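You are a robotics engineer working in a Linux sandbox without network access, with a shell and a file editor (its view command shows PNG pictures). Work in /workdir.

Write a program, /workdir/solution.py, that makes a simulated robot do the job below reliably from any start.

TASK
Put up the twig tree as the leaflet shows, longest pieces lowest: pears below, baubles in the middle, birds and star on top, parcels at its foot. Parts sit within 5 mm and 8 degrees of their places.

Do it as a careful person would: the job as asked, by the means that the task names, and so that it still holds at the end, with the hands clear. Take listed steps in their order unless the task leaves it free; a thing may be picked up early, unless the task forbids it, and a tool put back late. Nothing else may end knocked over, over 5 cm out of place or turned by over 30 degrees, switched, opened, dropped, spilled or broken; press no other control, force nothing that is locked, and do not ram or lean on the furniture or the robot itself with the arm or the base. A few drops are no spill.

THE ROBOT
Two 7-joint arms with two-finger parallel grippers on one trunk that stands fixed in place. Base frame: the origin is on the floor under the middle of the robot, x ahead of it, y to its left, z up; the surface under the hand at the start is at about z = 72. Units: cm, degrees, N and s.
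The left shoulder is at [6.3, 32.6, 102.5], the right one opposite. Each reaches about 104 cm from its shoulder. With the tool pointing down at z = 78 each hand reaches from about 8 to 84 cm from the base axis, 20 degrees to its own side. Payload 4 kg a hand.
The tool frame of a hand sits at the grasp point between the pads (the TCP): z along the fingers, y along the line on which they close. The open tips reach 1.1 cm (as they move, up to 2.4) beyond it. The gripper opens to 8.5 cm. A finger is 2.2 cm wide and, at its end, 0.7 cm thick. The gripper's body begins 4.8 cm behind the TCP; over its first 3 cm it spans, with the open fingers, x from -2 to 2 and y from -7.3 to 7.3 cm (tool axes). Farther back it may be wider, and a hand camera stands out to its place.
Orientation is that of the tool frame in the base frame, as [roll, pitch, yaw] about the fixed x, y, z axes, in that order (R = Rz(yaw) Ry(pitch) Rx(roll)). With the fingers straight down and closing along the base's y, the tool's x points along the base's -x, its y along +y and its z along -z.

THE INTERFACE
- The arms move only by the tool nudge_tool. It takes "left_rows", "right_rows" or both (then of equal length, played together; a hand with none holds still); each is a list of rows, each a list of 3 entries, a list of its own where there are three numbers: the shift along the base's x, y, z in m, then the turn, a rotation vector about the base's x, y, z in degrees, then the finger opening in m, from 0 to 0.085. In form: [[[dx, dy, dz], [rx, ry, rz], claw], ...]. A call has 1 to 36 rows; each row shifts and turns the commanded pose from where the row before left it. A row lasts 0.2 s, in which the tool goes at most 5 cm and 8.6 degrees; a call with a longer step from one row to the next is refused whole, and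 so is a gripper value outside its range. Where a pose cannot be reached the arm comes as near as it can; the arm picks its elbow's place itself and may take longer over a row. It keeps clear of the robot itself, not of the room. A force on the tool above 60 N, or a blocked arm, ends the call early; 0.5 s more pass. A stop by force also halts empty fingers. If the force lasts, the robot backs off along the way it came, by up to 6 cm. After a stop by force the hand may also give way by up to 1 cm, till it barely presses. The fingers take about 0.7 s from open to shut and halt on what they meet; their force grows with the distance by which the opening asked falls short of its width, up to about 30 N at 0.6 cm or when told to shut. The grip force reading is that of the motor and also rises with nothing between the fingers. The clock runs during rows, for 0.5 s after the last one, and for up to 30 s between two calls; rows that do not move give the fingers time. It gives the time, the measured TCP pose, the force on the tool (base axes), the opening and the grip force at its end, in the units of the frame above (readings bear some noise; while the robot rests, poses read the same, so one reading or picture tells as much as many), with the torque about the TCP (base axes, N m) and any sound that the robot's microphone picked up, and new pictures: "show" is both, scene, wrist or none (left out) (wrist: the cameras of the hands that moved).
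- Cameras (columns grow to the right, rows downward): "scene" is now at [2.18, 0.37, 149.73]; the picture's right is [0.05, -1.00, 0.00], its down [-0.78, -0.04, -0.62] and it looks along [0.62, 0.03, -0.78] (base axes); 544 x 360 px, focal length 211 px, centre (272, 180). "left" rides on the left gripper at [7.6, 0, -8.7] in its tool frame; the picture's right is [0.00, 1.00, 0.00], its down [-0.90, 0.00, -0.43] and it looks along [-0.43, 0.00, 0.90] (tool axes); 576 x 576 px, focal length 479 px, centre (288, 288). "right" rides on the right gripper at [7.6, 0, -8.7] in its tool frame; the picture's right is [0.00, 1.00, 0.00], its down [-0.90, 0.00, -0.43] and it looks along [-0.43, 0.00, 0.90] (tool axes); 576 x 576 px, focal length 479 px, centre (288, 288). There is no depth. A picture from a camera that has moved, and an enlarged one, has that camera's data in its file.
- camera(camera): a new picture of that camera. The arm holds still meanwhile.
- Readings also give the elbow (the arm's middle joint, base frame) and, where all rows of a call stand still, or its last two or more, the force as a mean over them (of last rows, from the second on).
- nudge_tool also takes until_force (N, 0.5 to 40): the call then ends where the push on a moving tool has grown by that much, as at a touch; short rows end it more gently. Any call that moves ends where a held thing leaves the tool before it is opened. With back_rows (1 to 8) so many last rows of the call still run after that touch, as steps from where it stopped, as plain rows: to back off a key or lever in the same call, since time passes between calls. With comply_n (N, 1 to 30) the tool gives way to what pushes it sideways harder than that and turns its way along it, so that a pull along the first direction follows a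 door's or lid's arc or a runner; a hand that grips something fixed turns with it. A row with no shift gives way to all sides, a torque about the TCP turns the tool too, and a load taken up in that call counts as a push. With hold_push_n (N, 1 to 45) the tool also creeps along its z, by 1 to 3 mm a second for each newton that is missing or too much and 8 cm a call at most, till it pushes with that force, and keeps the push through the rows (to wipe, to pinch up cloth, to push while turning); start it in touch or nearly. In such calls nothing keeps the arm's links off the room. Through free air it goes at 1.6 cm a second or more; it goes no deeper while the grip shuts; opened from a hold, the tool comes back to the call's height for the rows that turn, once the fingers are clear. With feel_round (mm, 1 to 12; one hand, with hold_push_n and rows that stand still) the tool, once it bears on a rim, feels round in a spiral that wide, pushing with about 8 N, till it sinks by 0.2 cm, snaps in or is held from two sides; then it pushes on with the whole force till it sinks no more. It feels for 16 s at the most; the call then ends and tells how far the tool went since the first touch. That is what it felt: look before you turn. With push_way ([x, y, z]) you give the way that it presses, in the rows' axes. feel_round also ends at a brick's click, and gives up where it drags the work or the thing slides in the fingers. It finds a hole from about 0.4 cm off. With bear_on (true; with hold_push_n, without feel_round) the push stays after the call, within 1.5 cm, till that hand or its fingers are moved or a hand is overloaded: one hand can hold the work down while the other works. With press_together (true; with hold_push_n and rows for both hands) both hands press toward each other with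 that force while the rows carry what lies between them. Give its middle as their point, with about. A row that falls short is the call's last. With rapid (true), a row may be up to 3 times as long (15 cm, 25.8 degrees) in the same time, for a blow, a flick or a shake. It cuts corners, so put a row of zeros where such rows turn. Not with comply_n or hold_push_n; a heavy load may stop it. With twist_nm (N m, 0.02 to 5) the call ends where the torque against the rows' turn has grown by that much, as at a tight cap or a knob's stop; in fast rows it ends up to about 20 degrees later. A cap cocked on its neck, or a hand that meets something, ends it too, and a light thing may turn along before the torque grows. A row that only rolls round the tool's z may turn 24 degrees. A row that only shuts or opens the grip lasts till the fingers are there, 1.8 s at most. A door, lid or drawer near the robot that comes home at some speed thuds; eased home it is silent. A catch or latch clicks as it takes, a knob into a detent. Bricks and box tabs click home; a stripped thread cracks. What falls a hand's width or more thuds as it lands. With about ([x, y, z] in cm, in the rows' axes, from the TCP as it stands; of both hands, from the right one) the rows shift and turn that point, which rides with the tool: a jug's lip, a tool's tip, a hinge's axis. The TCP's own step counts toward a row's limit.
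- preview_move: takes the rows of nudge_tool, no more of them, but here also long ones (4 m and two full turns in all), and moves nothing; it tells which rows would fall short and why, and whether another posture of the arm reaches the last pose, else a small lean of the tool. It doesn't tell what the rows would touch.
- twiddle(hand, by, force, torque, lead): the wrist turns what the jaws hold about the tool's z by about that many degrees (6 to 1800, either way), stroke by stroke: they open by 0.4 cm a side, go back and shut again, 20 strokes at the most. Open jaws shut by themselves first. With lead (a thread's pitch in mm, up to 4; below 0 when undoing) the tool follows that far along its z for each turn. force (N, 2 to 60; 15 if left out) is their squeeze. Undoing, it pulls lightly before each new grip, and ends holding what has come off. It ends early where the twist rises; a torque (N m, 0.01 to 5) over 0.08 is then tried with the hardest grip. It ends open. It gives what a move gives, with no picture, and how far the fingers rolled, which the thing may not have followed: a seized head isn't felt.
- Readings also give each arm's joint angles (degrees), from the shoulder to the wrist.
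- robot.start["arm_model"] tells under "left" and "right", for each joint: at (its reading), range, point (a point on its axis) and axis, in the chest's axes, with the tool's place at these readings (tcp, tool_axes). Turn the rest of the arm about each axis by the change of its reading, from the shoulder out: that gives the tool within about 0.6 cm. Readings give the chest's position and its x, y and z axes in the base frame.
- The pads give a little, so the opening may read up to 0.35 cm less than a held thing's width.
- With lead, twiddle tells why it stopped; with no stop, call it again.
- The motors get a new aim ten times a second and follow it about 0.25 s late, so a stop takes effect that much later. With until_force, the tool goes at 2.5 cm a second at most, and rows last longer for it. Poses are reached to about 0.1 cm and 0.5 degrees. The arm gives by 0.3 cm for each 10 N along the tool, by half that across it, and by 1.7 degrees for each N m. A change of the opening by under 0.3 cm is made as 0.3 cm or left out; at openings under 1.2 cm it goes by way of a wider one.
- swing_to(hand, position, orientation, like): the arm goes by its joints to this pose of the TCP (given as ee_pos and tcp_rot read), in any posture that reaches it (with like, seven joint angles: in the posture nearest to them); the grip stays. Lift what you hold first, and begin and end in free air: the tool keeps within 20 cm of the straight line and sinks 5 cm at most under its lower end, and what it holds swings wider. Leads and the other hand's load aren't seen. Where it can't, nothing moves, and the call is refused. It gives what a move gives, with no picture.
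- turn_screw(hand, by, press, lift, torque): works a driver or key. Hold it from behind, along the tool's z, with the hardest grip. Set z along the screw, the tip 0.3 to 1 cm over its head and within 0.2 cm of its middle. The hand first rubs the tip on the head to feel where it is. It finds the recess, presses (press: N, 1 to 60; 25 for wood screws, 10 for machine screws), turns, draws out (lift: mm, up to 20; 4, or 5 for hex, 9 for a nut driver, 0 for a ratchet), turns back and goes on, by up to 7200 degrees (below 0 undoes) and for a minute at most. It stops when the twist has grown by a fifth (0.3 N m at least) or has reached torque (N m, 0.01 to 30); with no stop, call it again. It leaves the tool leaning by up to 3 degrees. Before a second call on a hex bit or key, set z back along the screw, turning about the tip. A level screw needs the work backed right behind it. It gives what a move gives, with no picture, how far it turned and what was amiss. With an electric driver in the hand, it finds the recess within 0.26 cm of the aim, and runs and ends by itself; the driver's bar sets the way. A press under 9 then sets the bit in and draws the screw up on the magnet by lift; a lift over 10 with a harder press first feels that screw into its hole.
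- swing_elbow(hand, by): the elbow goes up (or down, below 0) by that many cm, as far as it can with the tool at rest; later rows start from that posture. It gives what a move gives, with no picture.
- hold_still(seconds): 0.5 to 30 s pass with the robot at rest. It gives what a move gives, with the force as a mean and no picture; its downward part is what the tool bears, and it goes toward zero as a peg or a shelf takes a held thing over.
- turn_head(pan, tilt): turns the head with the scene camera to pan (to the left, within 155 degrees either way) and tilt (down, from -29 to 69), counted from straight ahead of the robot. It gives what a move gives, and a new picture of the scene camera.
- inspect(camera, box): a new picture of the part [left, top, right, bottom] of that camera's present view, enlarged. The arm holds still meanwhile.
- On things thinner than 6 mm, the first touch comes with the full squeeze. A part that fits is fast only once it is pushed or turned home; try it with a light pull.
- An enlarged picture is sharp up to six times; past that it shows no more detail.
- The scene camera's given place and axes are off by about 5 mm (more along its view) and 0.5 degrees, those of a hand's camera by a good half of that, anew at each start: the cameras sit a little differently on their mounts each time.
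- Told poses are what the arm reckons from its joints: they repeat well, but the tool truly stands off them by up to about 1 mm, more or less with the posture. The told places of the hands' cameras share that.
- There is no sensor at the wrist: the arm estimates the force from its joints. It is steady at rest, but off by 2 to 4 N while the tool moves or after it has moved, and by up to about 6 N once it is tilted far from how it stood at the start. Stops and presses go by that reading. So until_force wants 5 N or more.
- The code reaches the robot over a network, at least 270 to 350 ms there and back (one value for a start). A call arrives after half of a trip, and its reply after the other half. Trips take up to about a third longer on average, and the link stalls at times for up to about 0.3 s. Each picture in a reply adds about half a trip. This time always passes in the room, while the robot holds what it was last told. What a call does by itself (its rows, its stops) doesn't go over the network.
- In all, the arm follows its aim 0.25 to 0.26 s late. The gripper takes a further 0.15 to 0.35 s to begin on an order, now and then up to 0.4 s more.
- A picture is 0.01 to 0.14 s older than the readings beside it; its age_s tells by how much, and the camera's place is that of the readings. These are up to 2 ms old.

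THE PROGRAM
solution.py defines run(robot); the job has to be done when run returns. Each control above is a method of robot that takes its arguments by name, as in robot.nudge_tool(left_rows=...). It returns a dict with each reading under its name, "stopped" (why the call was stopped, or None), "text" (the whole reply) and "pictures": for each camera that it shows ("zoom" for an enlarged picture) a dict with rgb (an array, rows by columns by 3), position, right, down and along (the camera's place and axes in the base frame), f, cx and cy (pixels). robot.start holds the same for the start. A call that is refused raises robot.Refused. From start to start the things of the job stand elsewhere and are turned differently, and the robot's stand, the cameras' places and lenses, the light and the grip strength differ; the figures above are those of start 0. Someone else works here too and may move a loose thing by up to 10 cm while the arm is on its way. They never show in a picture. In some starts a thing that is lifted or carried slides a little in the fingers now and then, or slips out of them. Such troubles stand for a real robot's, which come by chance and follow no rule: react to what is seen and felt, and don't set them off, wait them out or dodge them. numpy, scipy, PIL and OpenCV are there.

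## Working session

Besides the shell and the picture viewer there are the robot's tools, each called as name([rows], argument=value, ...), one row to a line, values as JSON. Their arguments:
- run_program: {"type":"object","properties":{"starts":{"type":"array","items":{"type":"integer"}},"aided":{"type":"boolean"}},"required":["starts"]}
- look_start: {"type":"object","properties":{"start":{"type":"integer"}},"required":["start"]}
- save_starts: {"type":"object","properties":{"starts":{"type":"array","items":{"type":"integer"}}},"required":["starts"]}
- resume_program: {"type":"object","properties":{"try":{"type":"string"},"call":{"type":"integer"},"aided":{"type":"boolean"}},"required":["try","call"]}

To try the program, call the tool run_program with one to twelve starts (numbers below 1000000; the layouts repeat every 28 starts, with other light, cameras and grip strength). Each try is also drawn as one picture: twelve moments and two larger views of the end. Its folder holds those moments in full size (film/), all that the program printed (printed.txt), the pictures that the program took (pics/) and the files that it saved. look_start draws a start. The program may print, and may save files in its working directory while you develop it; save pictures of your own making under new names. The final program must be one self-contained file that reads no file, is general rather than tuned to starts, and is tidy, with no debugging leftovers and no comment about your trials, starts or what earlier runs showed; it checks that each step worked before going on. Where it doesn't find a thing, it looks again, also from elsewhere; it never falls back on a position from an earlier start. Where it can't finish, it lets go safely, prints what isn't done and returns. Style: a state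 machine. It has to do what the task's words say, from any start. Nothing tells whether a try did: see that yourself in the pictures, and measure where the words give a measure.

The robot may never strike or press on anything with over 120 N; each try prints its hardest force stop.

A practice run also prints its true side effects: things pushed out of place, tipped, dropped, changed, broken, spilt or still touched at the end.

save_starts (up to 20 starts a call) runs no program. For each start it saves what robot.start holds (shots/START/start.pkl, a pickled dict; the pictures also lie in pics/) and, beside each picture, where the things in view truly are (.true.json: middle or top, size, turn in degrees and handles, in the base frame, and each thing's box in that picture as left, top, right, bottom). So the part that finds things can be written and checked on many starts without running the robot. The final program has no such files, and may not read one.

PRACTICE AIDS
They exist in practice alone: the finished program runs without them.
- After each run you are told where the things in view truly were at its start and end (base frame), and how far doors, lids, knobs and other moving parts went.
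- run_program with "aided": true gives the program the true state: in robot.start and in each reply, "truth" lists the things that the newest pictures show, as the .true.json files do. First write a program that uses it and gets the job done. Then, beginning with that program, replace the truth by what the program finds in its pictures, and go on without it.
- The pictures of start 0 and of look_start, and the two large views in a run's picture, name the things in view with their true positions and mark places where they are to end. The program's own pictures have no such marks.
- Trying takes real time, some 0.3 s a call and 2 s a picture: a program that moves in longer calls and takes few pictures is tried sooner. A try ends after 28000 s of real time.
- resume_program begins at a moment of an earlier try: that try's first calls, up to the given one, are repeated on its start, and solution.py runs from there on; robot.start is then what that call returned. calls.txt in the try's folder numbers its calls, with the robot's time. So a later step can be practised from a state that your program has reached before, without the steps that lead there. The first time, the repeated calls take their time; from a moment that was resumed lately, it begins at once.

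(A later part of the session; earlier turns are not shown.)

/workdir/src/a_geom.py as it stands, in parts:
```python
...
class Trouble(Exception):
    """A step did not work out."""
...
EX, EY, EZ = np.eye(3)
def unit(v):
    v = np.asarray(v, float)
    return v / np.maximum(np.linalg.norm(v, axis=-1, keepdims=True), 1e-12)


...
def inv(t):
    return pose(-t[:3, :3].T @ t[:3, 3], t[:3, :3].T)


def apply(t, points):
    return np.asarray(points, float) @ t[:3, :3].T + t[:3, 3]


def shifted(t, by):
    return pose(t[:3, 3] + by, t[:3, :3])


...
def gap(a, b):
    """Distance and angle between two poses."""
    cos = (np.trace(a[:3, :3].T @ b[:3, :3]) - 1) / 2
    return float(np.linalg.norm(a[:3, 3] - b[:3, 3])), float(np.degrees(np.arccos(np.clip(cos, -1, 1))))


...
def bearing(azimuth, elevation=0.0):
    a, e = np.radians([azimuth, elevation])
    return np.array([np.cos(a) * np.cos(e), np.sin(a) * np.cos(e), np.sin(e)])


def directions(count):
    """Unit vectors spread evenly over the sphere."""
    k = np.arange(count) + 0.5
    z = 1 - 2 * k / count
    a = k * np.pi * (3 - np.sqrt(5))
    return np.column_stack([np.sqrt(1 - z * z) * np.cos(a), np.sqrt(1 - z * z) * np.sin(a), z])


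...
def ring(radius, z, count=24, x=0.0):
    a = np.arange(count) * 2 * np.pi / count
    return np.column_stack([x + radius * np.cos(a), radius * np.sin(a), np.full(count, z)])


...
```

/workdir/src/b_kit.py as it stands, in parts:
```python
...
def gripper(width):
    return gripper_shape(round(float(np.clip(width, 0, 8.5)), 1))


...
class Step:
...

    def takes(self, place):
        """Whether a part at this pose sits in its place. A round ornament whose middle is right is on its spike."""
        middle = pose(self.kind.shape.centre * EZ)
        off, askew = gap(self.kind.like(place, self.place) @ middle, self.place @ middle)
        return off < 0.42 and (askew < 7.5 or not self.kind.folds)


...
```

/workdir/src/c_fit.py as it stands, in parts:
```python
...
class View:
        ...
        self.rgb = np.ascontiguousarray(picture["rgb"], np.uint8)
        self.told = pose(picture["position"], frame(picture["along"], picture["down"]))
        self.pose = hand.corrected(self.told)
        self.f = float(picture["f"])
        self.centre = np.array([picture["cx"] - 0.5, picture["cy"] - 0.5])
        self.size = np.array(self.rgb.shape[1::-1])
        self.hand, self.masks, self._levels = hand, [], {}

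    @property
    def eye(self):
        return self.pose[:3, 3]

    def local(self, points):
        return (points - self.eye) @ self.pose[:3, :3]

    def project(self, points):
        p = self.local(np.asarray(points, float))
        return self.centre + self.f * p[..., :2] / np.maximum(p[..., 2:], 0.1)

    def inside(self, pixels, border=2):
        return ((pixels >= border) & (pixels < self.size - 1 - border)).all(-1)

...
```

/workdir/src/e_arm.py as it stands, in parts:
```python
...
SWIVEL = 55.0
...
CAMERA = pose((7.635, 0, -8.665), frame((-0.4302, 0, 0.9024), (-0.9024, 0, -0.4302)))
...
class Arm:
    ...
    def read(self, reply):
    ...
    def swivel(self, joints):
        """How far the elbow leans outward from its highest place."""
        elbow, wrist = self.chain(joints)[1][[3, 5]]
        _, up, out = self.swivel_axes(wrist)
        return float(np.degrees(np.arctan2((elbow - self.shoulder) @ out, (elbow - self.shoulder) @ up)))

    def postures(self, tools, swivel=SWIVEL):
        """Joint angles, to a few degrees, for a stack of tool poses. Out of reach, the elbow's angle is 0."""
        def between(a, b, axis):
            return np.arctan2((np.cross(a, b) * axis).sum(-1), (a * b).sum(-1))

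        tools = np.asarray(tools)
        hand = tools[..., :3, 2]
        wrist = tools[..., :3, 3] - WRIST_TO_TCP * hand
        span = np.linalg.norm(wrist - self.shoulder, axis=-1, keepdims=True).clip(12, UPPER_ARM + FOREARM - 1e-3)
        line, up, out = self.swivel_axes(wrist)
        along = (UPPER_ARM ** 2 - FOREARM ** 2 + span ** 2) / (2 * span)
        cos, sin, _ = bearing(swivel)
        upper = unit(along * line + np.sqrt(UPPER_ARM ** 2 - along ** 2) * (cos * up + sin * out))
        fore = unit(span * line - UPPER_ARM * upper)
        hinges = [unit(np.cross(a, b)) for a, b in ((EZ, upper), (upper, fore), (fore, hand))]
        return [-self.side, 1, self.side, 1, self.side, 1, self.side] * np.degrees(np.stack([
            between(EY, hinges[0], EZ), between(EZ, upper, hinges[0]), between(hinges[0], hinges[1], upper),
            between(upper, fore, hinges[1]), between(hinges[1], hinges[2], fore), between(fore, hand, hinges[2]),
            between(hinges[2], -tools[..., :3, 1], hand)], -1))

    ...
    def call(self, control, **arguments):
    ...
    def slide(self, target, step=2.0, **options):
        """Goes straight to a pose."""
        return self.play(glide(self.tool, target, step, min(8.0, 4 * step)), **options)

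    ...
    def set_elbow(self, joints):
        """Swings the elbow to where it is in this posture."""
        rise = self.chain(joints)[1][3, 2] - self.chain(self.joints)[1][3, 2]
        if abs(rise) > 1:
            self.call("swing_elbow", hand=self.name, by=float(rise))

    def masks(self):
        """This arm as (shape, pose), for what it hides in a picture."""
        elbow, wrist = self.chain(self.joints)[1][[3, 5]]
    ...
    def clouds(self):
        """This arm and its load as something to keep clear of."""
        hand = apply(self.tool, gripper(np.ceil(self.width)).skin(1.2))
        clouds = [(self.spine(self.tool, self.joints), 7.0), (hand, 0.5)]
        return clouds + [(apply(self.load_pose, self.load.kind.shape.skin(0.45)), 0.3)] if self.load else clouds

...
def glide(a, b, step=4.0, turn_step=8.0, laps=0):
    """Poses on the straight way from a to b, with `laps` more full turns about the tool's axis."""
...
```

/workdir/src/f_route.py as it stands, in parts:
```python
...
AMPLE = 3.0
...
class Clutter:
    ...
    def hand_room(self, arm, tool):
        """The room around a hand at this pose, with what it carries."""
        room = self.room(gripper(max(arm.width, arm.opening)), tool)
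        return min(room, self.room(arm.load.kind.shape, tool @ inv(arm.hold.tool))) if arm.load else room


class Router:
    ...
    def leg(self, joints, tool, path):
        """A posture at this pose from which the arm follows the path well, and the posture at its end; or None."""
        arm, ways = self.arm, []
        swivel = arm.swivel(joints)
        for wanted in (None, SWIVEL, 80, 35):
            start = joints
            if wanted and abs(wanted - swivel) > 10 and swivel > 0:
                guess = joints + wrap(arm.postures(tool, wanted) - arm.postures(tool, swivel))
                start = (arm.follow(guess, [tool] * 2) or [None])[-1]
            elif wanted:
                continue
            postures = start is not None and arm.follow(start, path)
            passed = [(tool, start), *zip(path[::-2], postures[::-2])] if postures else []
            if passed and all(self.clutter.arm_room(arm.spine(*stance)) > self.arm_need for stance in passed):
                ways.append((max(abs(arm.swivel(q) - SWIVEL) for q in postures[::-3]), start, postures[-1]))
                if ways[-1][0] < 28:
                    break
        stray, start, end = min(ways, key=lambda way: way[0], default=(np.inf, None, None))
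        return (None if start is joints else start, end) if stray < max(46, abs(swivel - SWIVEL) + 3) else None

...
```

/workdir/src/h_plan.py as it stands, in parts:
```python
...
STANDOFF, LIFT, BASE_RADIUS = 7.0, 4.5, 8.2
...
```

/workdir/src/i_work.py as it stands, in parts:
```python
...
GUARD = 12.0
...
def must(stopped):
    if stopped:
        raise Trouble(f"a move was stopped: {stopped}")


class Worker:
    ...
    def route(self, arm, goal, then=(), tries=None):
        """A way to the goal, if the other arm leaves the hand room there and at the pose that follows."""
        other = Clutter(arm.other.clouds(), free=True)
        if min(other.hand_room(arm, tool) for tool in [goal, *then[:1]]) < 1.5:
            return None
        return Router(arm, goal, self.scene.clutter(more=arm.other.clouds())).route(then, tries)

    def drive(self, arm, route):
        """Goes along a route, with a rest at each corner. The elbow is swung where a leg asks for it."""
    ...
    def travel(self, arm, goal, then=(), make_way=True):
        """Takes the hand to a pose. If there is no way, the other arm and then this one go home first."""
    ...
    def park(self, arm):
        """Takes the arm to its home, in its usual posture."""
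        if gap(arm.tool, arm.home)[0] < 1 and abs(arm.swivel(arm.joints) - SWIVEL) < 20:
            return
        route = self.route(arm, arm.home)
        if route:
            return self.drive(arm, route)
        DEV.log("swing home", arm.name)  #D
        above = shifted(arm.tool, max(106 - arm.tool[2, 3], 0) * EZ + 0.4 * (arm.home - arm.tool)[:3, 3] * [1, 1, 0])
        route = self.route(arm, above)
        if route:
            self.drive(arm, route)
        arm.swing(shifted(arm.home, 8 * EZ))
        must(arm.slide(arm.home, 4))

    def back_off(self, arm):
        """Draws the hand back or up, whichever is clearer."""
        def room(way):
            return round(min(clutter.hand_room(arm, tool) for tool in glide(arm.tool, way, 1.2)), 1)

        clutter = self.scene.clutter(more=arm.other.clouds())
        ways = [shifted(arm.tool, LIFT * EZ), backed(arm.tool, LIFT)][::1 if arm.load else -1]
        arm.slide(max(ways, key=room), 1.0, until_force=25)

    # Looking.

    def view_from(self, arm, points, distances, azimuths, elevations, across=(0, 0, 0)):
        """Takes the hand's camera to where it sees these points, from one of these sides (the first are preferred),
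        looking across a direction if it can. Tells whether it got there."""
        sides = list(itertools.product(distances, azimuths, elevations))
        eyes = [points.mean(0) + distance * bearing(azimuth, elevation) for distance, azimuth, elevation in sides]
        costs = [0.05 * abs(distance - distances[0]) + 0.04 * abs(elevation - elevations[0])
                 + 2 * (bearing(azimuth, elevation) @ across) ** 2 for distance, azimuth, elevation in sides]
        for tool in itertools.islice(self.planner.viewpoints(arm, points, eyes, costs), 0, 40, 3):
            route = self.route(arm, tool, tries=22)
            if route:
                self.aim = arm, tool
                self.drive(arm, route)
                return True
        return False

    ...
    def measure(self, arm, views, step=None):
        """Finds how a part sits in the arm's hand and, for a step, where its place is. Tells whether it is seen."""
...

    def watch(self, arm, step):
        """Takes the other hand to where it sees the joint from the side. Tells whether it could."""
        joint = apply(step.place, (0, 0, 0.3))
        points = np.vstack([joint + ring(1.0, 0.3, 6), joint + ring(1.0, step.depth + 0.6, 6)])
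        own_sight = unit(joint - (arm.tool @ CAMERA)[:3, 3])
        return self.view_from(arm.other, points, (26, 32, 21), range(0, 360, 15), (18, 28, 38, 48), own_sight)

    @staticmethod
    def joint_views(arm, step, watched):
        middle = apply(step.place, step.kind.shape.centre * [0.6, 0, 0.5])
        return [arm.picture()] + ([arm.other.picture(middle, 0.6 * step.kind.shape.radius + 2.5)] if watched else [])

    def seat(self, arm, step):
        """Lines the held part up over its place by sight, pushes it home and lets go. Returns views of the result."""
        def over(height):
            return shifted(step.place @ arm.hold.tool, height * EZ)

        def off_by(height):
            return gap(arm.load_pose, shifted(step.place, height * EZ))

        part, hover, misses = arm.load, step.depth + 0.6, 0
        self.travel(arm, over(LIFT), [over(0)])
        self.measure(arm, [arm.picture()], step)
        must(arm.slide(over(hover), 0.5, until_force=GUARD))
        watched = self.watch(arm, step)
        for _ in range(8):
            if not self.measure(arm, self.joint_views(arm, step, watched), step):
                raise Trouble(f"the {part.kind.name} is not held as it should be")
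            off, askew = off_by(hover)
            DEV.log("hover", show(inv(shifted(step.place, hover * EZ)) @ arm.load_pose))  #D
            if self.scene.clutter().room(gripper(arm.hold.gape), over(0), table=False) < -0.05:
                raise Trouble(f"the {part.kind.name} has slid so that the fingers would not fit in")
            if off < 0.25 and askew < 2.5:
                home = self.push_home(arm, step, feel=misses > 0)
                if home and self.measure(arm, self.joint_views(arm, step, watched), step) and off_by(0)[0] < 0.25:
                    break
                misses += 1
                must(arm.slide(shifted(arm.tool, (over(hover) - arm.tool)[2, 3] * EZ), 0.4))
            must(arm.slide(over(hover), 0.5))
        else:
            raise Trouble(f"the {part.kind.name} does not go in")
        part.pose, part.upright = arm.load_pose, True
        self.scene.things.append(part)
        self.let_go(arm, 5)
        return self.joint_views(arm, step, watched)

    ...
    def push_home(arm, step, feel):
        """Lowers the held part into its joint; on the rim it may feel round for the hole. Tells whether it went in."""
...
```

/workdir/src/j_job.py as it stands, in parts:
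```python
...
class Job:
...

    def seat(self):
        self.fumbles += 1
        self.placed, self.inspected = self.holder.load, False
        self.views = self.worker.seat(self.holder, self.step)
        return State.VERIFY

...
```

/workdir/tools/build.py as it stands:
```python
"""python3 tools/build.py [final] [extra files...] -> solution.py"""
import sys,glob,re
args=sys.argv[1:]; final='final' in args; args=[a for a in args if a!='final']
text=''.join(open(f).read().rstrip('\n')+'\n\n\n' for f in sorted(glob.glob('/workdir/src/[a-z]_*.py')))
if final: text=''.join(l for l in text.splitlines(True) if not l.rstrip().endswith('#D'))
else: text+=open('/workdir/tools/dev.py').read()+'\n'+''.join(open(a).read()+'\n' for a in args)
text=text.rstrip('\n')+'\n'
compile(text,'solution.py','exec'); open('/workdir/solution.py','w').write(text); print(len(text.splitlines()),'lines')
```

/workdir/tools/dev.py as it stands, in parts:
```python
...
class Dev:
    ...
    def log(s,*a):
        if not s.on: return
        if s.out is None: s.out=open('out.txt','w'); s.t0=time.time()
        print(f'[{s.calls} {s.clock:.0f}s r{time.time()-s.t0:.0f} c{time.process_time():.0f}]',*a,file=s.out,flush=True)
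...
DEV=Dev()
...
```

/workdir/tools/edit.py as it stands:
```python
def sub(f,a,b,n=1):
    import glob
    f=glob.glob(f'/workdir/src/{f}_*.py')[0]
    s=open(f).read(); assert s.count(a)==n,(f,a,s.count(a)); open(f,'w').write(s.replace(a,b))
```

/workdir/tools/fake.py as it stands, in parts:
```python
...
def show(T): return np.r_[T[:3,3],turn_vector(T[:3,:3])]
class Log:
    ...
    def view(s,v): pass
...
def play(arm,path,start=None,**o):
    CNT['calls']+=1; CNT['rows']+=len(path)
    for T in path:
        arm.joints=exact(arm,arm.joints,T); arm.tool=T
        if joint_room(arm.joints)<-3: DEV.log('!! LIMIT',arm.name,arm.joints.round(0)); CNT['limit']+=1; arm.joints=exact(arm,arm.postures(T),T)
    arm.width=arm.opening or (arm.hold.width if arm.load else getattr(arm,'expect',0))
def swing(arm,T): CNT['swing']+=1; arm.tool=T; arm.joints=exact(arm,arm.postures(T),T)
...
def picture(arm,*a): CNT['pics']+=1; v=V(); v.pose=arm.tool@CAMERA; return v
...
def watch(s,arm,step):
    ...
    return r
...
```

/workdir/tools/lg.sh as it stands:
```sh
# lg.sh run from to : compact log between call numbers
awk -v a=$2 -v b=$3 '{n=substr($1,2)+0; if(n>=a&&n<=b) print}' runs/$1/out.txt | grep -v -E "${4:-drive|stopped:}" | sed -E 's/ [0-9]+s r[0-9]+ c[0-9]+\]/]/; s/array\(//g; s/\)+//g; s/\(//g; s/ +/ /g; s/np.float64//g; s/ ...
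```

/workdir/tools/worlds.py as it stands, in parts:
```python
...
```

```bash
cd /workdir && cat exp/d0.py exp/d1.py exp/d2.py; cat tools/load.py; cat tools/fake.py; grep TROUBLE runs/018_start43/out.txt
```

```text
exec(open('/workdir/tools/load.py').read())
K={k.name:k for k in set(PARTS+RACKS+[BASE,LEAFLET])}
def drops(runs=('019_start3','019_start12')):
    for d in runs:
        Rs=records(d); R={r[1]:r[2] for r in Rs if r[0]=='view'}
        for r in Rs:
            if r[0]=='drop': yield d,K[r[1]],r[2],[mkview(R[i]) for i in r[2]['wide']],[mkview(R[i]) for i in r[2]['zoomed']]
if __name__=='__main__':
    ims=[];lab=[]
    for n,(d,k,r,wide,zoom) in enumerate(drops()):
        for v in (zoom+zoom+zoom)[:4:1]:
            ims.append(crop(v,[(k.shape,r['pose'])],130)); lab.append(f'{n} {r["merit"]:.2f}')
    sheet(ims,12,labels=lab)
_m=__name__; __name__='x'; exec(open('/workdir/exp/d0.py').read()); __name__=_m
@functools.cache
def tumbles(kind):
    kept=[]
    for rot in [*Rotation.create_group("O").as_matrix(), *all_turns(1500)]:
        turned=pose(rot=rot)
        if all(gap(kind.like(turned,o),o)[1]>(22 if not kind.folds else 30) for o in kept): kept.append(turned)
    return kept
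def explore(kind,place,views,vol,known,top=45):
    a=kind.anchor[0]
    P=np.array([place@pose(a)@t@pose(-a) for t in tumbles(kind)])
    col=vol.score(kind,P[:,:3,:3],P[:,:3,3]); out=[]
    bv=best_views(views,kind.shape,place,5)
    for k in np.argsort(-col)[:top]:
        b=Body(kind.shape,P[k],bv,FREE,pivot=a); fit([b],(0.5,0.3,0.15,0.08),known)
        out.append((b.evidence,b.score,b.seen,float(vol.score(kind,b.pose[:3,:3],b.pose[:3,3])),b.pose))
    return sorted(out,key=lambda o:-o[0])
if __name__=='__main__':
  ims=[];lab=[];res={}
  for n,(d,k,r,wide,zoom) in enumerate(drops()):
    known=[Thing(K[a],b) for a,b in r['known']]; c=apply(r['pose'],k.shape.centre)
    vol=Volume(wide,(*(c[:2]-6),72.15),(*(c[:2]+6),82),r['table'],known); t0=time.time()
    o=explore(k,r['pose'],wide,vol,[t.solid for t in known]); dt=time.time()-t0
    z=explore(k,o[0][4],zoom,vol,[t.solid for t in known])
    riv=[x for x in o if gap(k.like(x[4],o[0][4]),o[0][4])[1]>25][0]
    print(n,k.name,len(tumbles(k)),f'{dt:.1f}s best ev {o[0][0]:.0f} sc {o[0][1]:.2f} col {o[0][3]:.2f} rival {riv[0]:.0f} {riv[1]:.2f} | zoom ev {z[0][0]:.0f} {z[0][1]:.2f} diff {gap(k.like(z[0][4],o[0][4]),o[0][4])[1]:.0f}',z[0][4][2,:3].round(2),apply(z[0][4],k.anchor[0])[2].round(2),flush=True)
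    res[n]=z[0][4]
    for v in (zoom+zoom+zoom)[:4:1]:
        ims.append(crop(v,[(k.shape,o[0][4])],130)); lab.append(f'{n}')
  sheet(ims,12,labels=lab); pickle.dump(res,open('/workdir/view/droptruth.pkl','wb'))
_m=__name__; __name__='x'; exec(open('/workdir/exp/d0.py').read()); __name__=_m
res=pickle.load(open('/workdir/view/droptruth.pkl','rb'))
ims=[];lab=[]
for n,(d,k,r,wide,zoom) in enumerate(drops()):
    if k.name!='bauble': continue
    c=apply(res[n],(0,0,1.05))
    for v in (zoom+zoom)[:4]+wide[:2]:
        sz=110; rr=1.6*v.scale(c); p=v.project(c); s=sz/(2*rr)
        M=np.array([[s,0,sz/2-s*p[0]],[0,s,sz/2-s*p[1]]])
        im=cv2.warpAffine(cv2.GaussianBlur(v.rgb,(0,0),0.8),M,(sz,sz),flags=cv2.INTER_AREA)
        L=np.log(im.astype(np.float32)+4); h=L[...,2]-L[...,1]
        yy,xx=np.mgrid[:sz,:sz]; m=np.hypot(xx-sz/2,yy-sz/2)<1.15*sz/3.2
        h-=np.median(h[m])
        ims+= [im,np.repeat(np.clip(100+h*150,0,255).astype(np.uint8)[...,None],3,2)]; lab+=[n,f'{h[m].max():.2f}']
sheet(ims,12,labels=lab)
exec(open('/workdir/tools/common.py').read()); exec(open('/workdir/tools/shapefit.py').read())
class FakeRobot:
    class Refused(Exception): pass
    def __init__(s,n=3): s.start=pickle.load(open(f'/workdir/shots/{n}/start.pkl','rb'))
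def arms(n=3):
    r=FakeRobot(n); L,R=Arm(r,'left'),Arm(r,'right'); L.other,R.other=R,L; return {'left':L,'right':R}
ARMS=arms()
def records(d):
    out=[]
    with open(f'/workdir/runs/{d}/log.pkl','rb') as f:
        while True:
            try: out.append(pickle.load(f))
            except EOFError: return out
def mkview(r,mount=None):
    a=ARMS[r['hand']]; o=a.other; o.joints,o.tool,o.width=r['ojoints'],r['otool'],r['owidth']; T=r['told']
    v=View(dict(rgb=cv2.imdecode(r['jpg'],1),position=T[:3,3],along=T[:3,2],down=T[:3,1],f=r['f'],cx=r['centre'][0]+.5,cy=r['centre'][1]+.5),a)
    v.pose=shifted(v.told@(r['mount'] if mount is None else mount),r.get('offset',np.zeros(3)) if mount is None else 0); v.masks=[(gripper(r['width']),r['tool'])]+o.masks()
    v.tool,v.width=r['tool'],r['width']; return v
def views_of(d): return [mkview(r[2]) for r in records(d) if r[0]=='view']
"""Kinematic dry run of the whole job with perfect sight."""
_m=__name__; __name__='x'; exec(open('/workdir/tools/worlds.py').read()); __name__=_m
def show(T): return np.r_[T[:3,3],turn_vector(T[:3,:3])]
class Log:
    def __init__(s): s.lines=[]
    def log(s,*a): s.lines.append(' '.join(map(str,a)))
    def view(s,v): pass
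class V: n=0
def exact(arm,q,T):
    for _ in range(6):
        tool,points,axes=arm.chain(q); J=np.hstack([np.cross(axes,tool[:3,3]-points),axes]).T
        e=np.r_[T[:3,3]-tool[:3,3],cv2.Rodrigues(T[:3,:3]@tool[:3,:3].T)[0][:,0]]; q=q+np.degrees(J.T@np.linalg.solve(J@J.T+1e-6*np.eye(6),e))
    return q
CNT=collections.Counter()
def play(arm,path,start=None,**o):
    CNT['calls']+=1; CNT['rows']+=len(path)
    for T in path:
        arm.joints=exact(arm,arm.joints,T); arm.tool=T
        if joint_room(arm.joints)<-3: DEV.log('!! LIMIT',arm.name,arm.joints.round(0)); CNT['limit']+=1; arm.joints=exact(arm,arm.postures(T),T)
    arm.width=arm.opening or (arm.hold.width if arm.load else getattr(arm,'expect',0))
def swing(arm,T): CNT['swing']+=1; arm.tool=T; arm.joints=exact(arm,arm.postures(T),T)
def set_elbow(arm,q): CNT['elbow']+=1; arm.joints=q
def picture(arm,*a): CNT['pics']+=1; v=V(); v.pose=arm.tool@CAMERA; return v
Arm.play,Arm.swing,Arm.set_elbow,Arm.picture=play,swing,set_elbow,picture
_close=Worker.close_on
def close_on(s,arm,thing,hold): arm.expect=hold.width; _close(arm,thing,hold)
Worker.close_on=close_on
Worker.confirm=lambda s,*a:True
Worker.measure=lambda s,arm,*a:True
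Worker.inspect_tree=lambda s:CNT.update(insp=10*len(s.views_around(np.r_[s.scene.base.pose[:2,3],86],33,(35,45,25,55)))+len(s.views_around(np.r_[s.scene.base.pose[:2,3],86],28,(60,50,70))))
def locate(bodies,*a):
    for b in bodies: b.hits={0:np.ones(99)}
Worker.sits_right=lambda s,part,step,v:(setattr(part,'pose',step.place),True)[1]
Worker.take_stock=lambda s,*a,**k:None
_watch=Worker.watch
def watch(s,arm,step):
    r=_watch(s,arm,step); CNT['blind']+=not r
    if not r: DEV.log('!! BLIND',step.kind.name)
    return r
Worker.watch=watch
def dry(n):
    global DEV; DEV=Log(); CNT.clear(); job=Job(FakeRobot()); t0=time.time()
    job.worker.survey_views=lambda r:[]
    for a in job.arms: a.look_at_fingers=lambda:None; a.fingers=1
    def cal(v):
        for a in job.arms: a.swing(a.home)
        b=[t for t in load_things(n)[0] if t.kind is BASE][0]
        CNT['cal']=min(len(job.worker.base_views(a,b)) for a in job.arms)
        th,job.scene.table=load_things(n); job.scene.add(th); job.surveys=2
        for k in job.worker.missing([LEAFLET]): job.scene.add([Thing(k,pose((80,0,72)))])
        for k in job.worker.missing(PARTS): job.scene.add([Thing(k,pose((40,40,73.8)))])
        return []
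    job.worker.calibrate=cal; b0=[t for t in load_things(n)[0] if t.kind is BASE][0].pose[:2,3]
    import io,contextlib; o=io.StringIO(); global MOST_TROUBLES; MOST_TROUBLES=6
    with contextlib.redirect_stdout(o): job.run()
    open(f'/tmp/dry{n}.txt','w').write('\n'.join(DEV.lines))
    c=lambda w:sum(l.startswith('== '+w) for l in DEV.lines)
    print(n,f'{time.time()-t0:.0f}s',b0.round(0),job.scene.base.pose[:2,3].round(0),'put',c('PUT'),'ho',c('HAND'),*[f'{k}{v}' for k,v in CNT.items() if v and k not in('calls','pics')],o.getvalue().strip()[:50],*sorted({l[3:60] for l in DEV.lines if l.startswith('!!') and 'LIMIT' not in l}),sep=' ',flush=True)
if __name__=='__main__':
    for n in map(int,sys.argv[1:]): dry(n)
[121 303s r448 c75] !! TROUBLE the short branch is not where it was 
[267 589s r886 c93] !! TROUBLE a move was stopped: stopped in row 7 (left hand): the held thing left the tool; the commanded pose is now the measured one 
[341 753s r1122 c107] !! TROUBLE a move was stopped: stopped in row 1 (left hand): the held thing left the tool; the commanded pose is now the measured one 
[359 790s r1176 c112] !! TROUBLE a move was stopped: stopped in row 10 (left hand): the held thing left the tool; the commanded pose is now the measured one 
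[371 810s r1208 c117] !! TROUBLE the medium branch is not where it was 
[524 1186s r1919 c148] !! TROUBLE the short branch does not go in 
```

```bash
cd /workdir && cp -r src src_018 && cat > /tmp/e1.py <<'EOF'
exec(open('tools/edit.py').read())
sub('e','''    def postures(self, tools, swivel=SWIVEL):''','''    @property
    def usual(self):
        """Whether shoulder, elbow and wrist are bent the way that `postures` has them."""
        return min(self.joints[1], self.joints[5], self.swivel(self.joints)) > 0

    def postures(self, tools, swivel=SWIVEL):''')
sub('e','''            self.call("swing_elbow", hand=self.name, by=float(rise))
''','''            self.call("swing_elbow", hand=self.name, by=float(rise))
        if not self.usual:
            raise Trouble(f"the {self.name} elbow has swung the wrong way")
''')
sub('f','''            if wanted and abs(wanted - swivel) > 10 and swivel > 0:''','''            if wanted and abs(wanted - swivel) > 10:''')
sub('i','''        """A way to the goal, if the other arm leaves the hand room there and at the pose that follows."""
        other =''','''        """A way to the goal, if the other arm leaves the hand room there and at the pose that follows.
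        Ways are planned for the usual posture, so an arm that has fallen into another is first swung home."""
        if not arm.usual:
            self.swing_home(arm)
        other =''')
sub('i','''        if gap(arm.tool, arm.home)[0] < 1 and abs(arm.swivel(arm.joints) - SWIVEL) < 20:
            return
        route = self.route(arm, arm.home)
        if route:
            return self.drive(arm, route)
        DEV.log("swing home", arm.name)  #D
        above = shifted(arm.tool, max(106 - arm.tool[2, 3], 0) * EZ + 0.4 * (arm.home - arm.tool)[:3, 3] * [1, 1, 0])
        route = self.route(arm, above)
        if route:
            self.drive(arm, route)
        arm.swing(shifted(arm.home, 8 * EZ))
        must(arm.slide(arm.home, 4))
''','''        if gap(arm.tool, arm.home)[0] < 1 and abs(arm.swivel(arm.joints) - SWIVEL) < 20:
            return
        route = self.route(arm, arm.home)
        if route:
            self.drive(arm, route)
        else:
            self.swing_home(arm)

    def swing_home(self, arm):
        """Takes the hand up and toward its home by the clearest way, without turning it, and swings the rest."""
        def way(by):
            first = shifted(arm.tool, by)
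            above = shifted(first, max(107 - first[2, 3], 0) * EZ)
            aside = shifted(above, 0.5 * (arm.home - above)[:3, 3] * [1, 1, 0])
            return glide(arm.tool, first, 2) + glide(first, above, 2) + glide(above, aside, 2)

        DEV.log("swing home", arm.name, arm.joints)  #D
        clutter = self.scene.clutter(more=arm.other.clouds())
        ways = map(way, [0 * EZ, -7 * arm.tool[:3, 2], *(10 * directions(24)[:12])])
        path = min(ways, key=lambda path: sum((AMPLE - clutter.hand_room(arm, tool)) ** 4 for tool in path))
        must(arm.play(path, until_force=25))
        arm.swing(shifted(arm.home, 8 * EZ))
        must(arm.slide(arm.home, 4))
''')
# B
sub('i','''    def view_from(self, arm, points, distances, azimuths, elevations, across=(0, 0, 0)):
        """Takes the hand's camera to where it sees these points, from one of these sides (the first are preferred),
        looking across a direction if it can. Tells whether it got there."""
        sides = list(itertools.product(distances, azimuths, elevations))
        eyes = [points.mean(0) + distance * bearing(azimuth, elevation) for distance, azimuth, elevation in sides]
        costs = [0.05 * abs(distance - distances[0]) + 0.04 * abs(elevation - elevations[0])
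                 + 2 * (bearing(azimuth, elevation) @ across) ** 2 for distance, azimuth, elevation in sides]
''','''    def view_from(self, arm, points, distances, azimuths, elevations, across=()):
        """Takes the hand's camera to where it sees these points, from one of these sides (the first are preferred),
        looking across the sight lines from some other eyes if it can. Tells whether it got there."""
        sides = list(itertools.product(distances, azimuths, elevations))
        eyes = [points.mean(0) + distance * bearing(azimuth, elevation) for distance, azimuth, elevation in sides]
        costs = np.array([0.05 * abs(distance - distances[0]) + 0.04 * abs(elevation - elevations[0])
                          for distance, _, elevation in sides])
        for eye in across:
            costs += 3 * (unit(eyes - points.mean(0)) @ unit(eye - points.mean(0))) ** 2
''')
sub('i','''    def watch(self, arm, step):
        """Takes the other hand to where it sees the joint from the side. Tells whether it could."""
        joint = apply(step.place, (0, 0, 0.3))
        points = np.vstack([joint + ring(1.0, 0.3, 6), joint + ring(1.0, step.depth + 0.6, 6)])
        own_sight = unit(joint - (arm.tool @ CAMERA)[:3, 3])
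        return self.view_from(arm.other, points, (26, 32, 21), range(0, 360, 15), (18, 28, 38, 48), own_sight)
''','''    def watch(self, arm, step, views):
        """Takes the other hand to where it sees the joint from another side than these views. Tells if it could."""
        joint = apply(step.place, (0, 0, 0.3))
        points = np.vstack([joint + ring(1.0, 0.3, 6), joint + ring(1.0, step.depth + 0.6, 6)])
        eyes = [view.eye for view in views]
        return self.view_from(arm.other, points, (26, 32, 21), range(0, 360, 15), (18, 28, 38, 48), eyes)
''')
sub('i','''        part, hover, misses = arm.load, step.depth + 0.6, 0
        self.travel(arm, over(LIFT), [over(0)])
        self.measure(arm, [arm.picture()], step)
        must(arm.slide(over(hover), 0.5, until_force=GUARD))
        watched = self.watch(arm, step)
        for _ in range(8):
            if not self.measure(arm, self.joint_views(arm, step, watched), step):
                raise Trouble(f"the {part.kind.name} is not held as it should be")
''','''        part, hover, misses, missed = arm.load, step.depth + 0.6, 0, False
        self.travel(arm, over(LIFT), [over(0)])
        views = [arm.picture()]
        self.measure(arm, views, step)
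        must(arm.slide(over(hover), 0.5, until_force=GUARD))
        watched = self.watch(arm, step, views)
        for _ in range(8):
            views = self.joint_views(arm, step, watched)
            if missed and self.watch(arm, step, views):
                views, watched = views + self.joint_views(arm, step, True)[1:], True
            if not self.measure(arm, views, step):
                raise Trouble(f"the {part.kind.name} is not held as it should be")
''')
EOF
python3 /tmp/e1.py; bash tools/lg.sh 018_start43 480 530 drive | cut -c1-260 | head -70
```

```text
[485] loc 1.7s | short branch v175:0.79/49 v176:0.83/182 [-.01 -.00 -.09 0.1 4.1 0.1] | short trunk piece v175:0.51/38 v176:0.72/127 [-.05 -.04 -.03 -0.1 -0.8 -0.4] cam[-.01 -.01 .03 -0.0 0.0 0.0]
[485] hover [0.1 0.04 -0.04 0.05 3.93 0.08]
[488] loc 1.2s | short branch v177:0.80/33 v178:0.80/187 [-.02 .00 .01 0.2 0.2 0.1] | short trunk piece v177:0.57/65 v178:0.71/125 [.01 .03 -.00 -0.0 -0.7 0.1] cam[-.01 -.00 .04 -0.1 0.0 -0.0]
[488] hover [0.01 -0.03 -0.03 0.34 0.1 0. ]
[489] stopped: left stopped in row 9 left hand: FORCE; the commanded pose now lies on the row's line, as far along as the tool got [-0.7 1.1 3.9]
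[489] push stopped in row 9 left hand: FORCE [0.12 -0.07 1.69 0.09 -0.44 -0.09] [-0.7 1.1 3.9]
[493] loc 1.1s | short branch v179:0.81/40 v180:0.79/189 [-.02 -.00 -.01 0.1 -0.1 0.1] | short trunk piece v179:0.56/61 v180:0.73/129 [.08 -.01 -.03 -0.1 -0.6 -0.2] cam[.00 .01 .02 -0.1 0.0 -0.0]
[493] hover [-0.03 -0.01 0.08 -0.11 -0.06 0.12]
[494] stopped: left stopped in row 10 left hand: FORCE; the commanded pose now lies on the row's line, as far along as the tool got [-1.8 1.7 6.2]
[494] push stopped in row 10 left hand: FORCE [0.07 0.06 1.66 0.11 -0.6 -0. ] [-1.8 1.7 6.2]
[495] feel [0.14 -0.25 1.62 0.23 -0.5 -0.04] [-0.5 -0.6 10.9] clock: 1085.3
[499] loc 0.8s | short branch v181:0.72/34 v182:0.83/181 [-.05 .00 -.05 0.2 3.8 0.1] | short trunk piece v181:0.65/59 v182:0.71/135 [.06 .02 -.02 -0.1 0.0 0.1] cam[-.01 .02 .03 -0.1 0.0 0.0]
[499] hover [-0.1 -0.03 0.01 -0.24 3.51 -0.42]
[502] loc 0.2s | short branch v184:0.80/186 [.03 .02 .04 0.2 0.1 0.2] | short trunk piece v183:0.66/63 v184:0.73/132 [-.05 -.04 -.01 0.0 0.1 -0.2] cam[.02 .02 .02 -0.1 0.0 0.0]
[502] hover [0.07 0.06 0.08 0.34 0.04 0.46]
[503] stopped: left stopped in row 8 left hand: FORCE; the commanded pose now lies on the row's line, as far along as the tool got [-2.6 2.9 5. ]
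[503] push stopped in row 8 left hand: FORCE [0.09 -0. 1.78 0.06 -0.38 -0.09] [-2.6 2.9 5. ]
[504] feel [0.38 0.35 1.7 0.06 -0.38 -0.09] [-4.5 1.6 10.8] clock: 1111.9
[508] loc 0.1s | short branch v185:0.75/18 v186:0.81/187 [.04 .01 -.03 0.1 -0.1 0.2] | short trunk piece v185:0.62/64 v186:0.73/127 [-.06 .02 -.00 -0.1 0.0 -0.2] cam[.02 .01 .02 -0.1 0.0 0.0]
[508] hover [0.11 0.05 0.02 -0.22 -0.1 0.07]
[509] stopped: left stopped in row 8 left hand: FORCE; the commanded pose now lies on the row's line, as far along as the tool got [-0.9 2.2 5.5]
[509] push stopped in row 8 left hand: FORCE [0.06 -0.07 1.74 0.46 -0.39 -0.11] [-0.9 2.2 5.5]
[510] feel [0.47 0.11 1.66 0.52 -0.18 0.47] [-1.3 1.3 10.7] clock: 1135.4
[514] loc 0.1s | short branch v187:0.34/5 v188:0.79/190 [-.01 .01 .01 0.1 -0.1 0.2] | short trunk piece v187:0.63/65 v188:0.74/126 [.01 .02 .01 -0.1 -0.3 0.1] cam[.02 .01 .02 -0.1 0.0 0.0]
[514] hover [0.03 -0.07 0.01 -0. -0.51 -0.07]
[515] stopped: left stopped in row 9 left hand: FORCE; the commanded pose now lies on the row's line, as far along as the tool got [-0.9 0.7 4.6]
[515] push stopped in row 9 left hand: FORCE [0.11 0.06 1.73 -0.02 -0.04 -0.14] [-0.9 0.7 4.6]
[516] feel [0.23 0.47 1.68 0.04 -0.24 0.04] [-3. 1.7 9.4] clock: 1159.0
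[520] loc 1.0s | short branch v189:0.75/21 v190:0.81/185 [.01 .00 -.01 0.1 -0.1 0.2] | short trunk piece v189:0.60/63 v190:0.74/131 [.05 -.00 -.05 -0.1 -0.0 0.5] cam[-.00 .00 .03 -0.0 -0.0 -0.0]
[520] hover [0.02 0.04 0.05 0.01 -0.45 -0.47]
[521] stopped: left stopped in row 9 left hand: FORCE; the commanded pose now lies on the row's line, as far along as the tool got [-0.5 2.2 4.4]
[521] push stopped in row 9 left hand: FORCE [0.16 -0.06 1.75 -0.05 -0.05 -0.08] [-0.5 2.2 4.4]
[522] feel [0.14 0.37 1.71 0. -0.25 0.3 ] [-2. 3.5 9.3] clock: 1183.5
[524] !! TROUBLE the short branch does not go in 
[524] == RECOVER short branch
[526] == CHOOSE short branch
[526] == CARRY short branch
[526] == PUT_DOWN short branch
[527] loc 0.2s | short branch v191:0.58/19 [.02 .00 -.02 -0.0 -0.4 0.1]
```

```bash
cd /workdir && cat > /tmp/e2.py <<'EOF'
exec(open('tools/edit.py').read())
s=open('src/i_work.py').read()
a=s.index('        part, hover, misses, missed = arm.load'); b=s.index('        part.pose, part.upright = arm.load_pose, True')
new='''        def line_up(views):
            """Moves the part till it is seen to hover right over its joint."""
            for _ in range(4):
                if not self.measure(arm, views, step):
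                    raise Trouble(f"the {part.kind.name} is not held as it should be")
                if self.scene.clutter().room(gripper(arm.hold.gape), over(0), table=False) < -0.05:
                    raise Trouble(f"the {part.kind.name} has slid so that the fingers would not fit in")
                off, askew = off_by(hover)
                DEV.log("hover", show(inv(shifted(step.place, hover * EZ)) @ arm.load_pose))  #D
                if off < 0.25 and askew < 2.5:
                    return
                must(arm.slide(over(hover), 0.5))
                views = self.joint_views(arm, step, watched)
            raise Trouble(f"the {part.kind.name} cannot be lined up")

        part, hover, watched = arm.load, step.depth + 0.6, False
        self.travel(arm, over(LIFT), [over(0)])
        earlier = [arm.picture()]
        self.measure(arm, earlier, step)
        for misses in range(4):
            must(arm.slide(over(hover), 0.5, until_force=GUARD))
            views = self.joint_views(arm, step, watched) if misses else []
            if self.watch(arm, step, views or earlier):
                watched = True
            line_up(views[1:] + self.joint_views(arm, step, watched))
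            home = self.push_home(arm, step, feel=misses > 0)
            if home and self.measure(arm, self.joint_views(arm, step, watched), step) and off_by(0)[0] < 0.25:
                break
            must(arm.slide(shifted(arm.tool, (over(hover) - arm.tool)[2, 3] * EZ), 0.4))
        else:
            raise Trouble(f"the {part.kind.name} does not go in")
'''
open('src/i_work.py','w').write(s[:a]+new+s[b:])
EOF
echo
```

```text
(no output)
```

```bash
cd /workdir && cat > /tmp/e2.py <<'EOF'
exec(open('tools/edit.py').read())
s=open('src/i_work.py').read()
a=s.index('    def watch(self, arm, step, views):'); b=s.index('        part.pose, part.upright = arm.load_pose, True')
new='''    def watch(self, arm, step, earlier):
        """Takes the other hand to where it sees the joint from the side, and otherwise than in the earlier views.
        Tells whether it could."""
        joint = apply(step.place, (0, 0, 0.3))
        points = np.vstack([joint + ring(1.0, 0.3, 6), joint + ring(1.0, step.depth + 0.6, 6)])
        eyes = [(arm.tool @ CAMERA)[:3, 3]] + [view.eye for view in earlier]
        return self.view_from(arm.other, points, (26, 32, 21), range(0, 360, 15), (18, 28, 38, 48), eyes)

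    @staticmethod
    def side_views(arm, step, watched):
        middle = apply(step.place, step.kind.shape.centre * [0.6, 0, 0.5])
        return [arm.other.picture(middle, 0.6 * step.kind.shape.radius + 2.5)] if watched else []

    def joint_views(self, arm, step, watched):
        return [arm.picture()] + self.side_views(arm, step, watched)

    def line_up(self, arm, step, watched, earlier):
        """Moves the held part till it is seen to hover right over its joint."""
        for _ in range(5):
            if not self.measure(arm, self.joint_views(arm, step, watched) + earlier, step):
                raise Trouble(f"the {step.kind.name} is not held as it should be")
            if self.scene.clutter().room(gripper(arm.hold.gape), step.place @ arm.hold.tool, table=False) < -0.05:
                raise Trouble(f"the {step.kind.name} has slid so that the fingers would not fit in")
            off, askew = gap(arm.load_pose, step.hover)
            DEV.log("hover", show(inv(step.hover) @ arm.load_pose))  #D
            if off < 0.25 and askew < 2.5:
                return
            must(arm.slide(step.hover @ arm.hold.tool, 0.5))
            earlier = []
        raise Trouble(f"the {step.kind.name} cannot be lined up")

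    def seat(self, arm, step):
        """Lines the held part up over its place by sight, pushes it home and lets go. Returns views of the result."""
        part, watched, seat = arm.load, False, step.place @ arm.hold.tool
        self.travel(arm, shifted(seat, LIFT * EZ), [seat])
        self.measure(arm, [arm.picture()], step)
        for misses in range(4):
            must(arm.slide(step.hover @ arm.hold.tool, 0.5, until_force=None if misses else GUARD))
            earlier = self.side_views(arm, step, watched)
            watched = self.watch(arm, step, earlier) or watched
            self.line_up(arm, step, watched, earlier)
            if self.push_home(arm, step, feel=misses > 0):
                seen = self.measure(arm, self.joint_views(arm, step, watched), step)
                if seen and gap(arm.load_pose, step.place)[0] < 0.25:
                    break
            must(arm.slide(shifted(arm.tool, (step.hover - arm.load_pose)[2, 3] * EZ), 0.4))
        else:
            raise Trouble(f"the {part.kind.name} does not go in")
'''
new=new.replace('until_force=None if misses else GUARD','until_force=GUARD')
open('src/i_work.py','w').write(s[:a]+new+s[b:])
sub('b','''    def takes(self, place):''','''    @property
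    def hover(self):
        return shifted(self.place, (self.depth + 0.6) * EZ)

    def takes(self, place):''')
sub('j','''    def seat(self):
        self.fumbles += 1''','''    def seat(self):
        self.fumbles += 2''')
EOF
python3 /tmp/e2.py; sed -i 's/def watch(s,arm,step):/def watch(s,arm,step,e):/; s/_watch(s,arm,step)/_watch(s,arm,step,e)/' tools/fake.py; python3 tools/build.py; python3 tools/fake.py 3 17
```

```text
2746 lines
3 27s [47. -8.] [47. -8.] put 0 ho 3 swing4 elbow41 rows2479 cal5 insp44 The tree is up.
17 29s [57.  8.] [53.  6.] put 1 ho 2 swing4 rows2494 elbow36 cal5 insp44 The tree is up.
```

```bash
cd /workdir && cat tools/common.py | head -40; python3 exp/d2.py
```

```text
import pickle,json,sys,time,glob,os
os.environ.setdefault('OPENBLAS_NUM_THREADS','1')
for _f in sorted(glob.glob('/workdir/src/[a-z]_*.py')):
    exec(compile(open(_f).read(),_f,'exec'))
np.set_printoptions(precision=3,suppress=True,linewidth=170)
def draw(view,items,sz=None,gamma=0.75,spacing=3,others=()):
    im=(255*(view.rgb/255.)**gamma).astype(np.uint8); k=1
    if sz: k=sz/im.shape[0]; im=cv2.resize(im,None,fx=k,fy=k,interpolation=cv2.INTER_AREA if k<1 else cv2.INTER_CUBIC)
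    cols=[(0,255,255),(255,0,255),(0,255,0),(255,0,0)]
    for i,(sh,T) in enumerate(items):
        o=Outline(sh,T,view,spacing/k,[x for j,x in enumerate(items) if j!=i]+list(others))
        for p in ((view.project(apply(T,o.points))+0.5)*k-0.5).round().astype(int):
            if 0<=p[0]<im.shape[1] and 0<=p[1]<im.shape[0]: im[p[1],p[0]]=cols[i%4]
    return im
def sheet(ims,cols=4,name='a',labels=None):
    ims=[i.copy() for i in ims]
    if labels:
        for im,l in zip(ims,labels): cv2.putText(im,str(l),(4,14),0,0.45,(255,255,0),1)
    H=max(i.shape[0] for i in ims); W=max(i.shape[1] for i in ims)
    ims=[np.pad(i,((0,H-i.shape[0]),(0,W-i.shape[1]),(0,0))) for i in ims]
    while len(ims)%cols: ims.append(np.zeros_like(ims[0]))
    cv2.imwrite(f'/workdir/view/{name}.png',np.vstack([np.hstack(ims[i:i+cols]) for i in range(0,len(ims),cols)])[...,::-1])
def triang(views,pix):
    A=np.zeros((3,3));b=np.zeros(3)
    for v,p in zip(views,pix):
        r=v.ray(p); M=np.eye(3)-np.outer(r,r); A+=M; b+=M@v.eye
    X=np.linalg.solve(A,b); return X,[float(np.linalg.norm(np.cross(v.ray(p),X-v.eye)).round(3)) for v,p in zip(views,pix)]
class _Dev:
    def log(s,*a): pass
    def view(s,v): pass
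    def dump(s,r): pass
DEV=_Dev()
def crop(view,things,sz=200,pad=1.25,others=()):
    sh,T=things[0]; c=apply(T,sh.centre); r=max(sh.radius*pad,2.2)*view.scale(c); p=view.project(c); k=sz/(2*r)
    M=np.array([[k,0,sz/2-k*p[0]],[0,k,sz/2-k*p[1]]]); im=cv2.warpAffine((255*(view.rgb/255.)**0.75).astype(np.uint8),M,(sz,sz),flags=cv2.INTER_CUBIC if k>1 else cv2.INTER_LINEAR)
    for i,(sh,T) in enumerate(things):
        o=Outline(sh,T,view,3/k,list(others)+[x for j,x in enumerate(things) if j!=i])
        for q in (view.project(apply(T,o.points))*k+M[:,2]).round().astype(int):
            if 0<=q.min() and q.max()<sz: im[q[1],q[0]]=[(0,255,255),(255,0,255),(0,255,0)][i%3]
    return im
```

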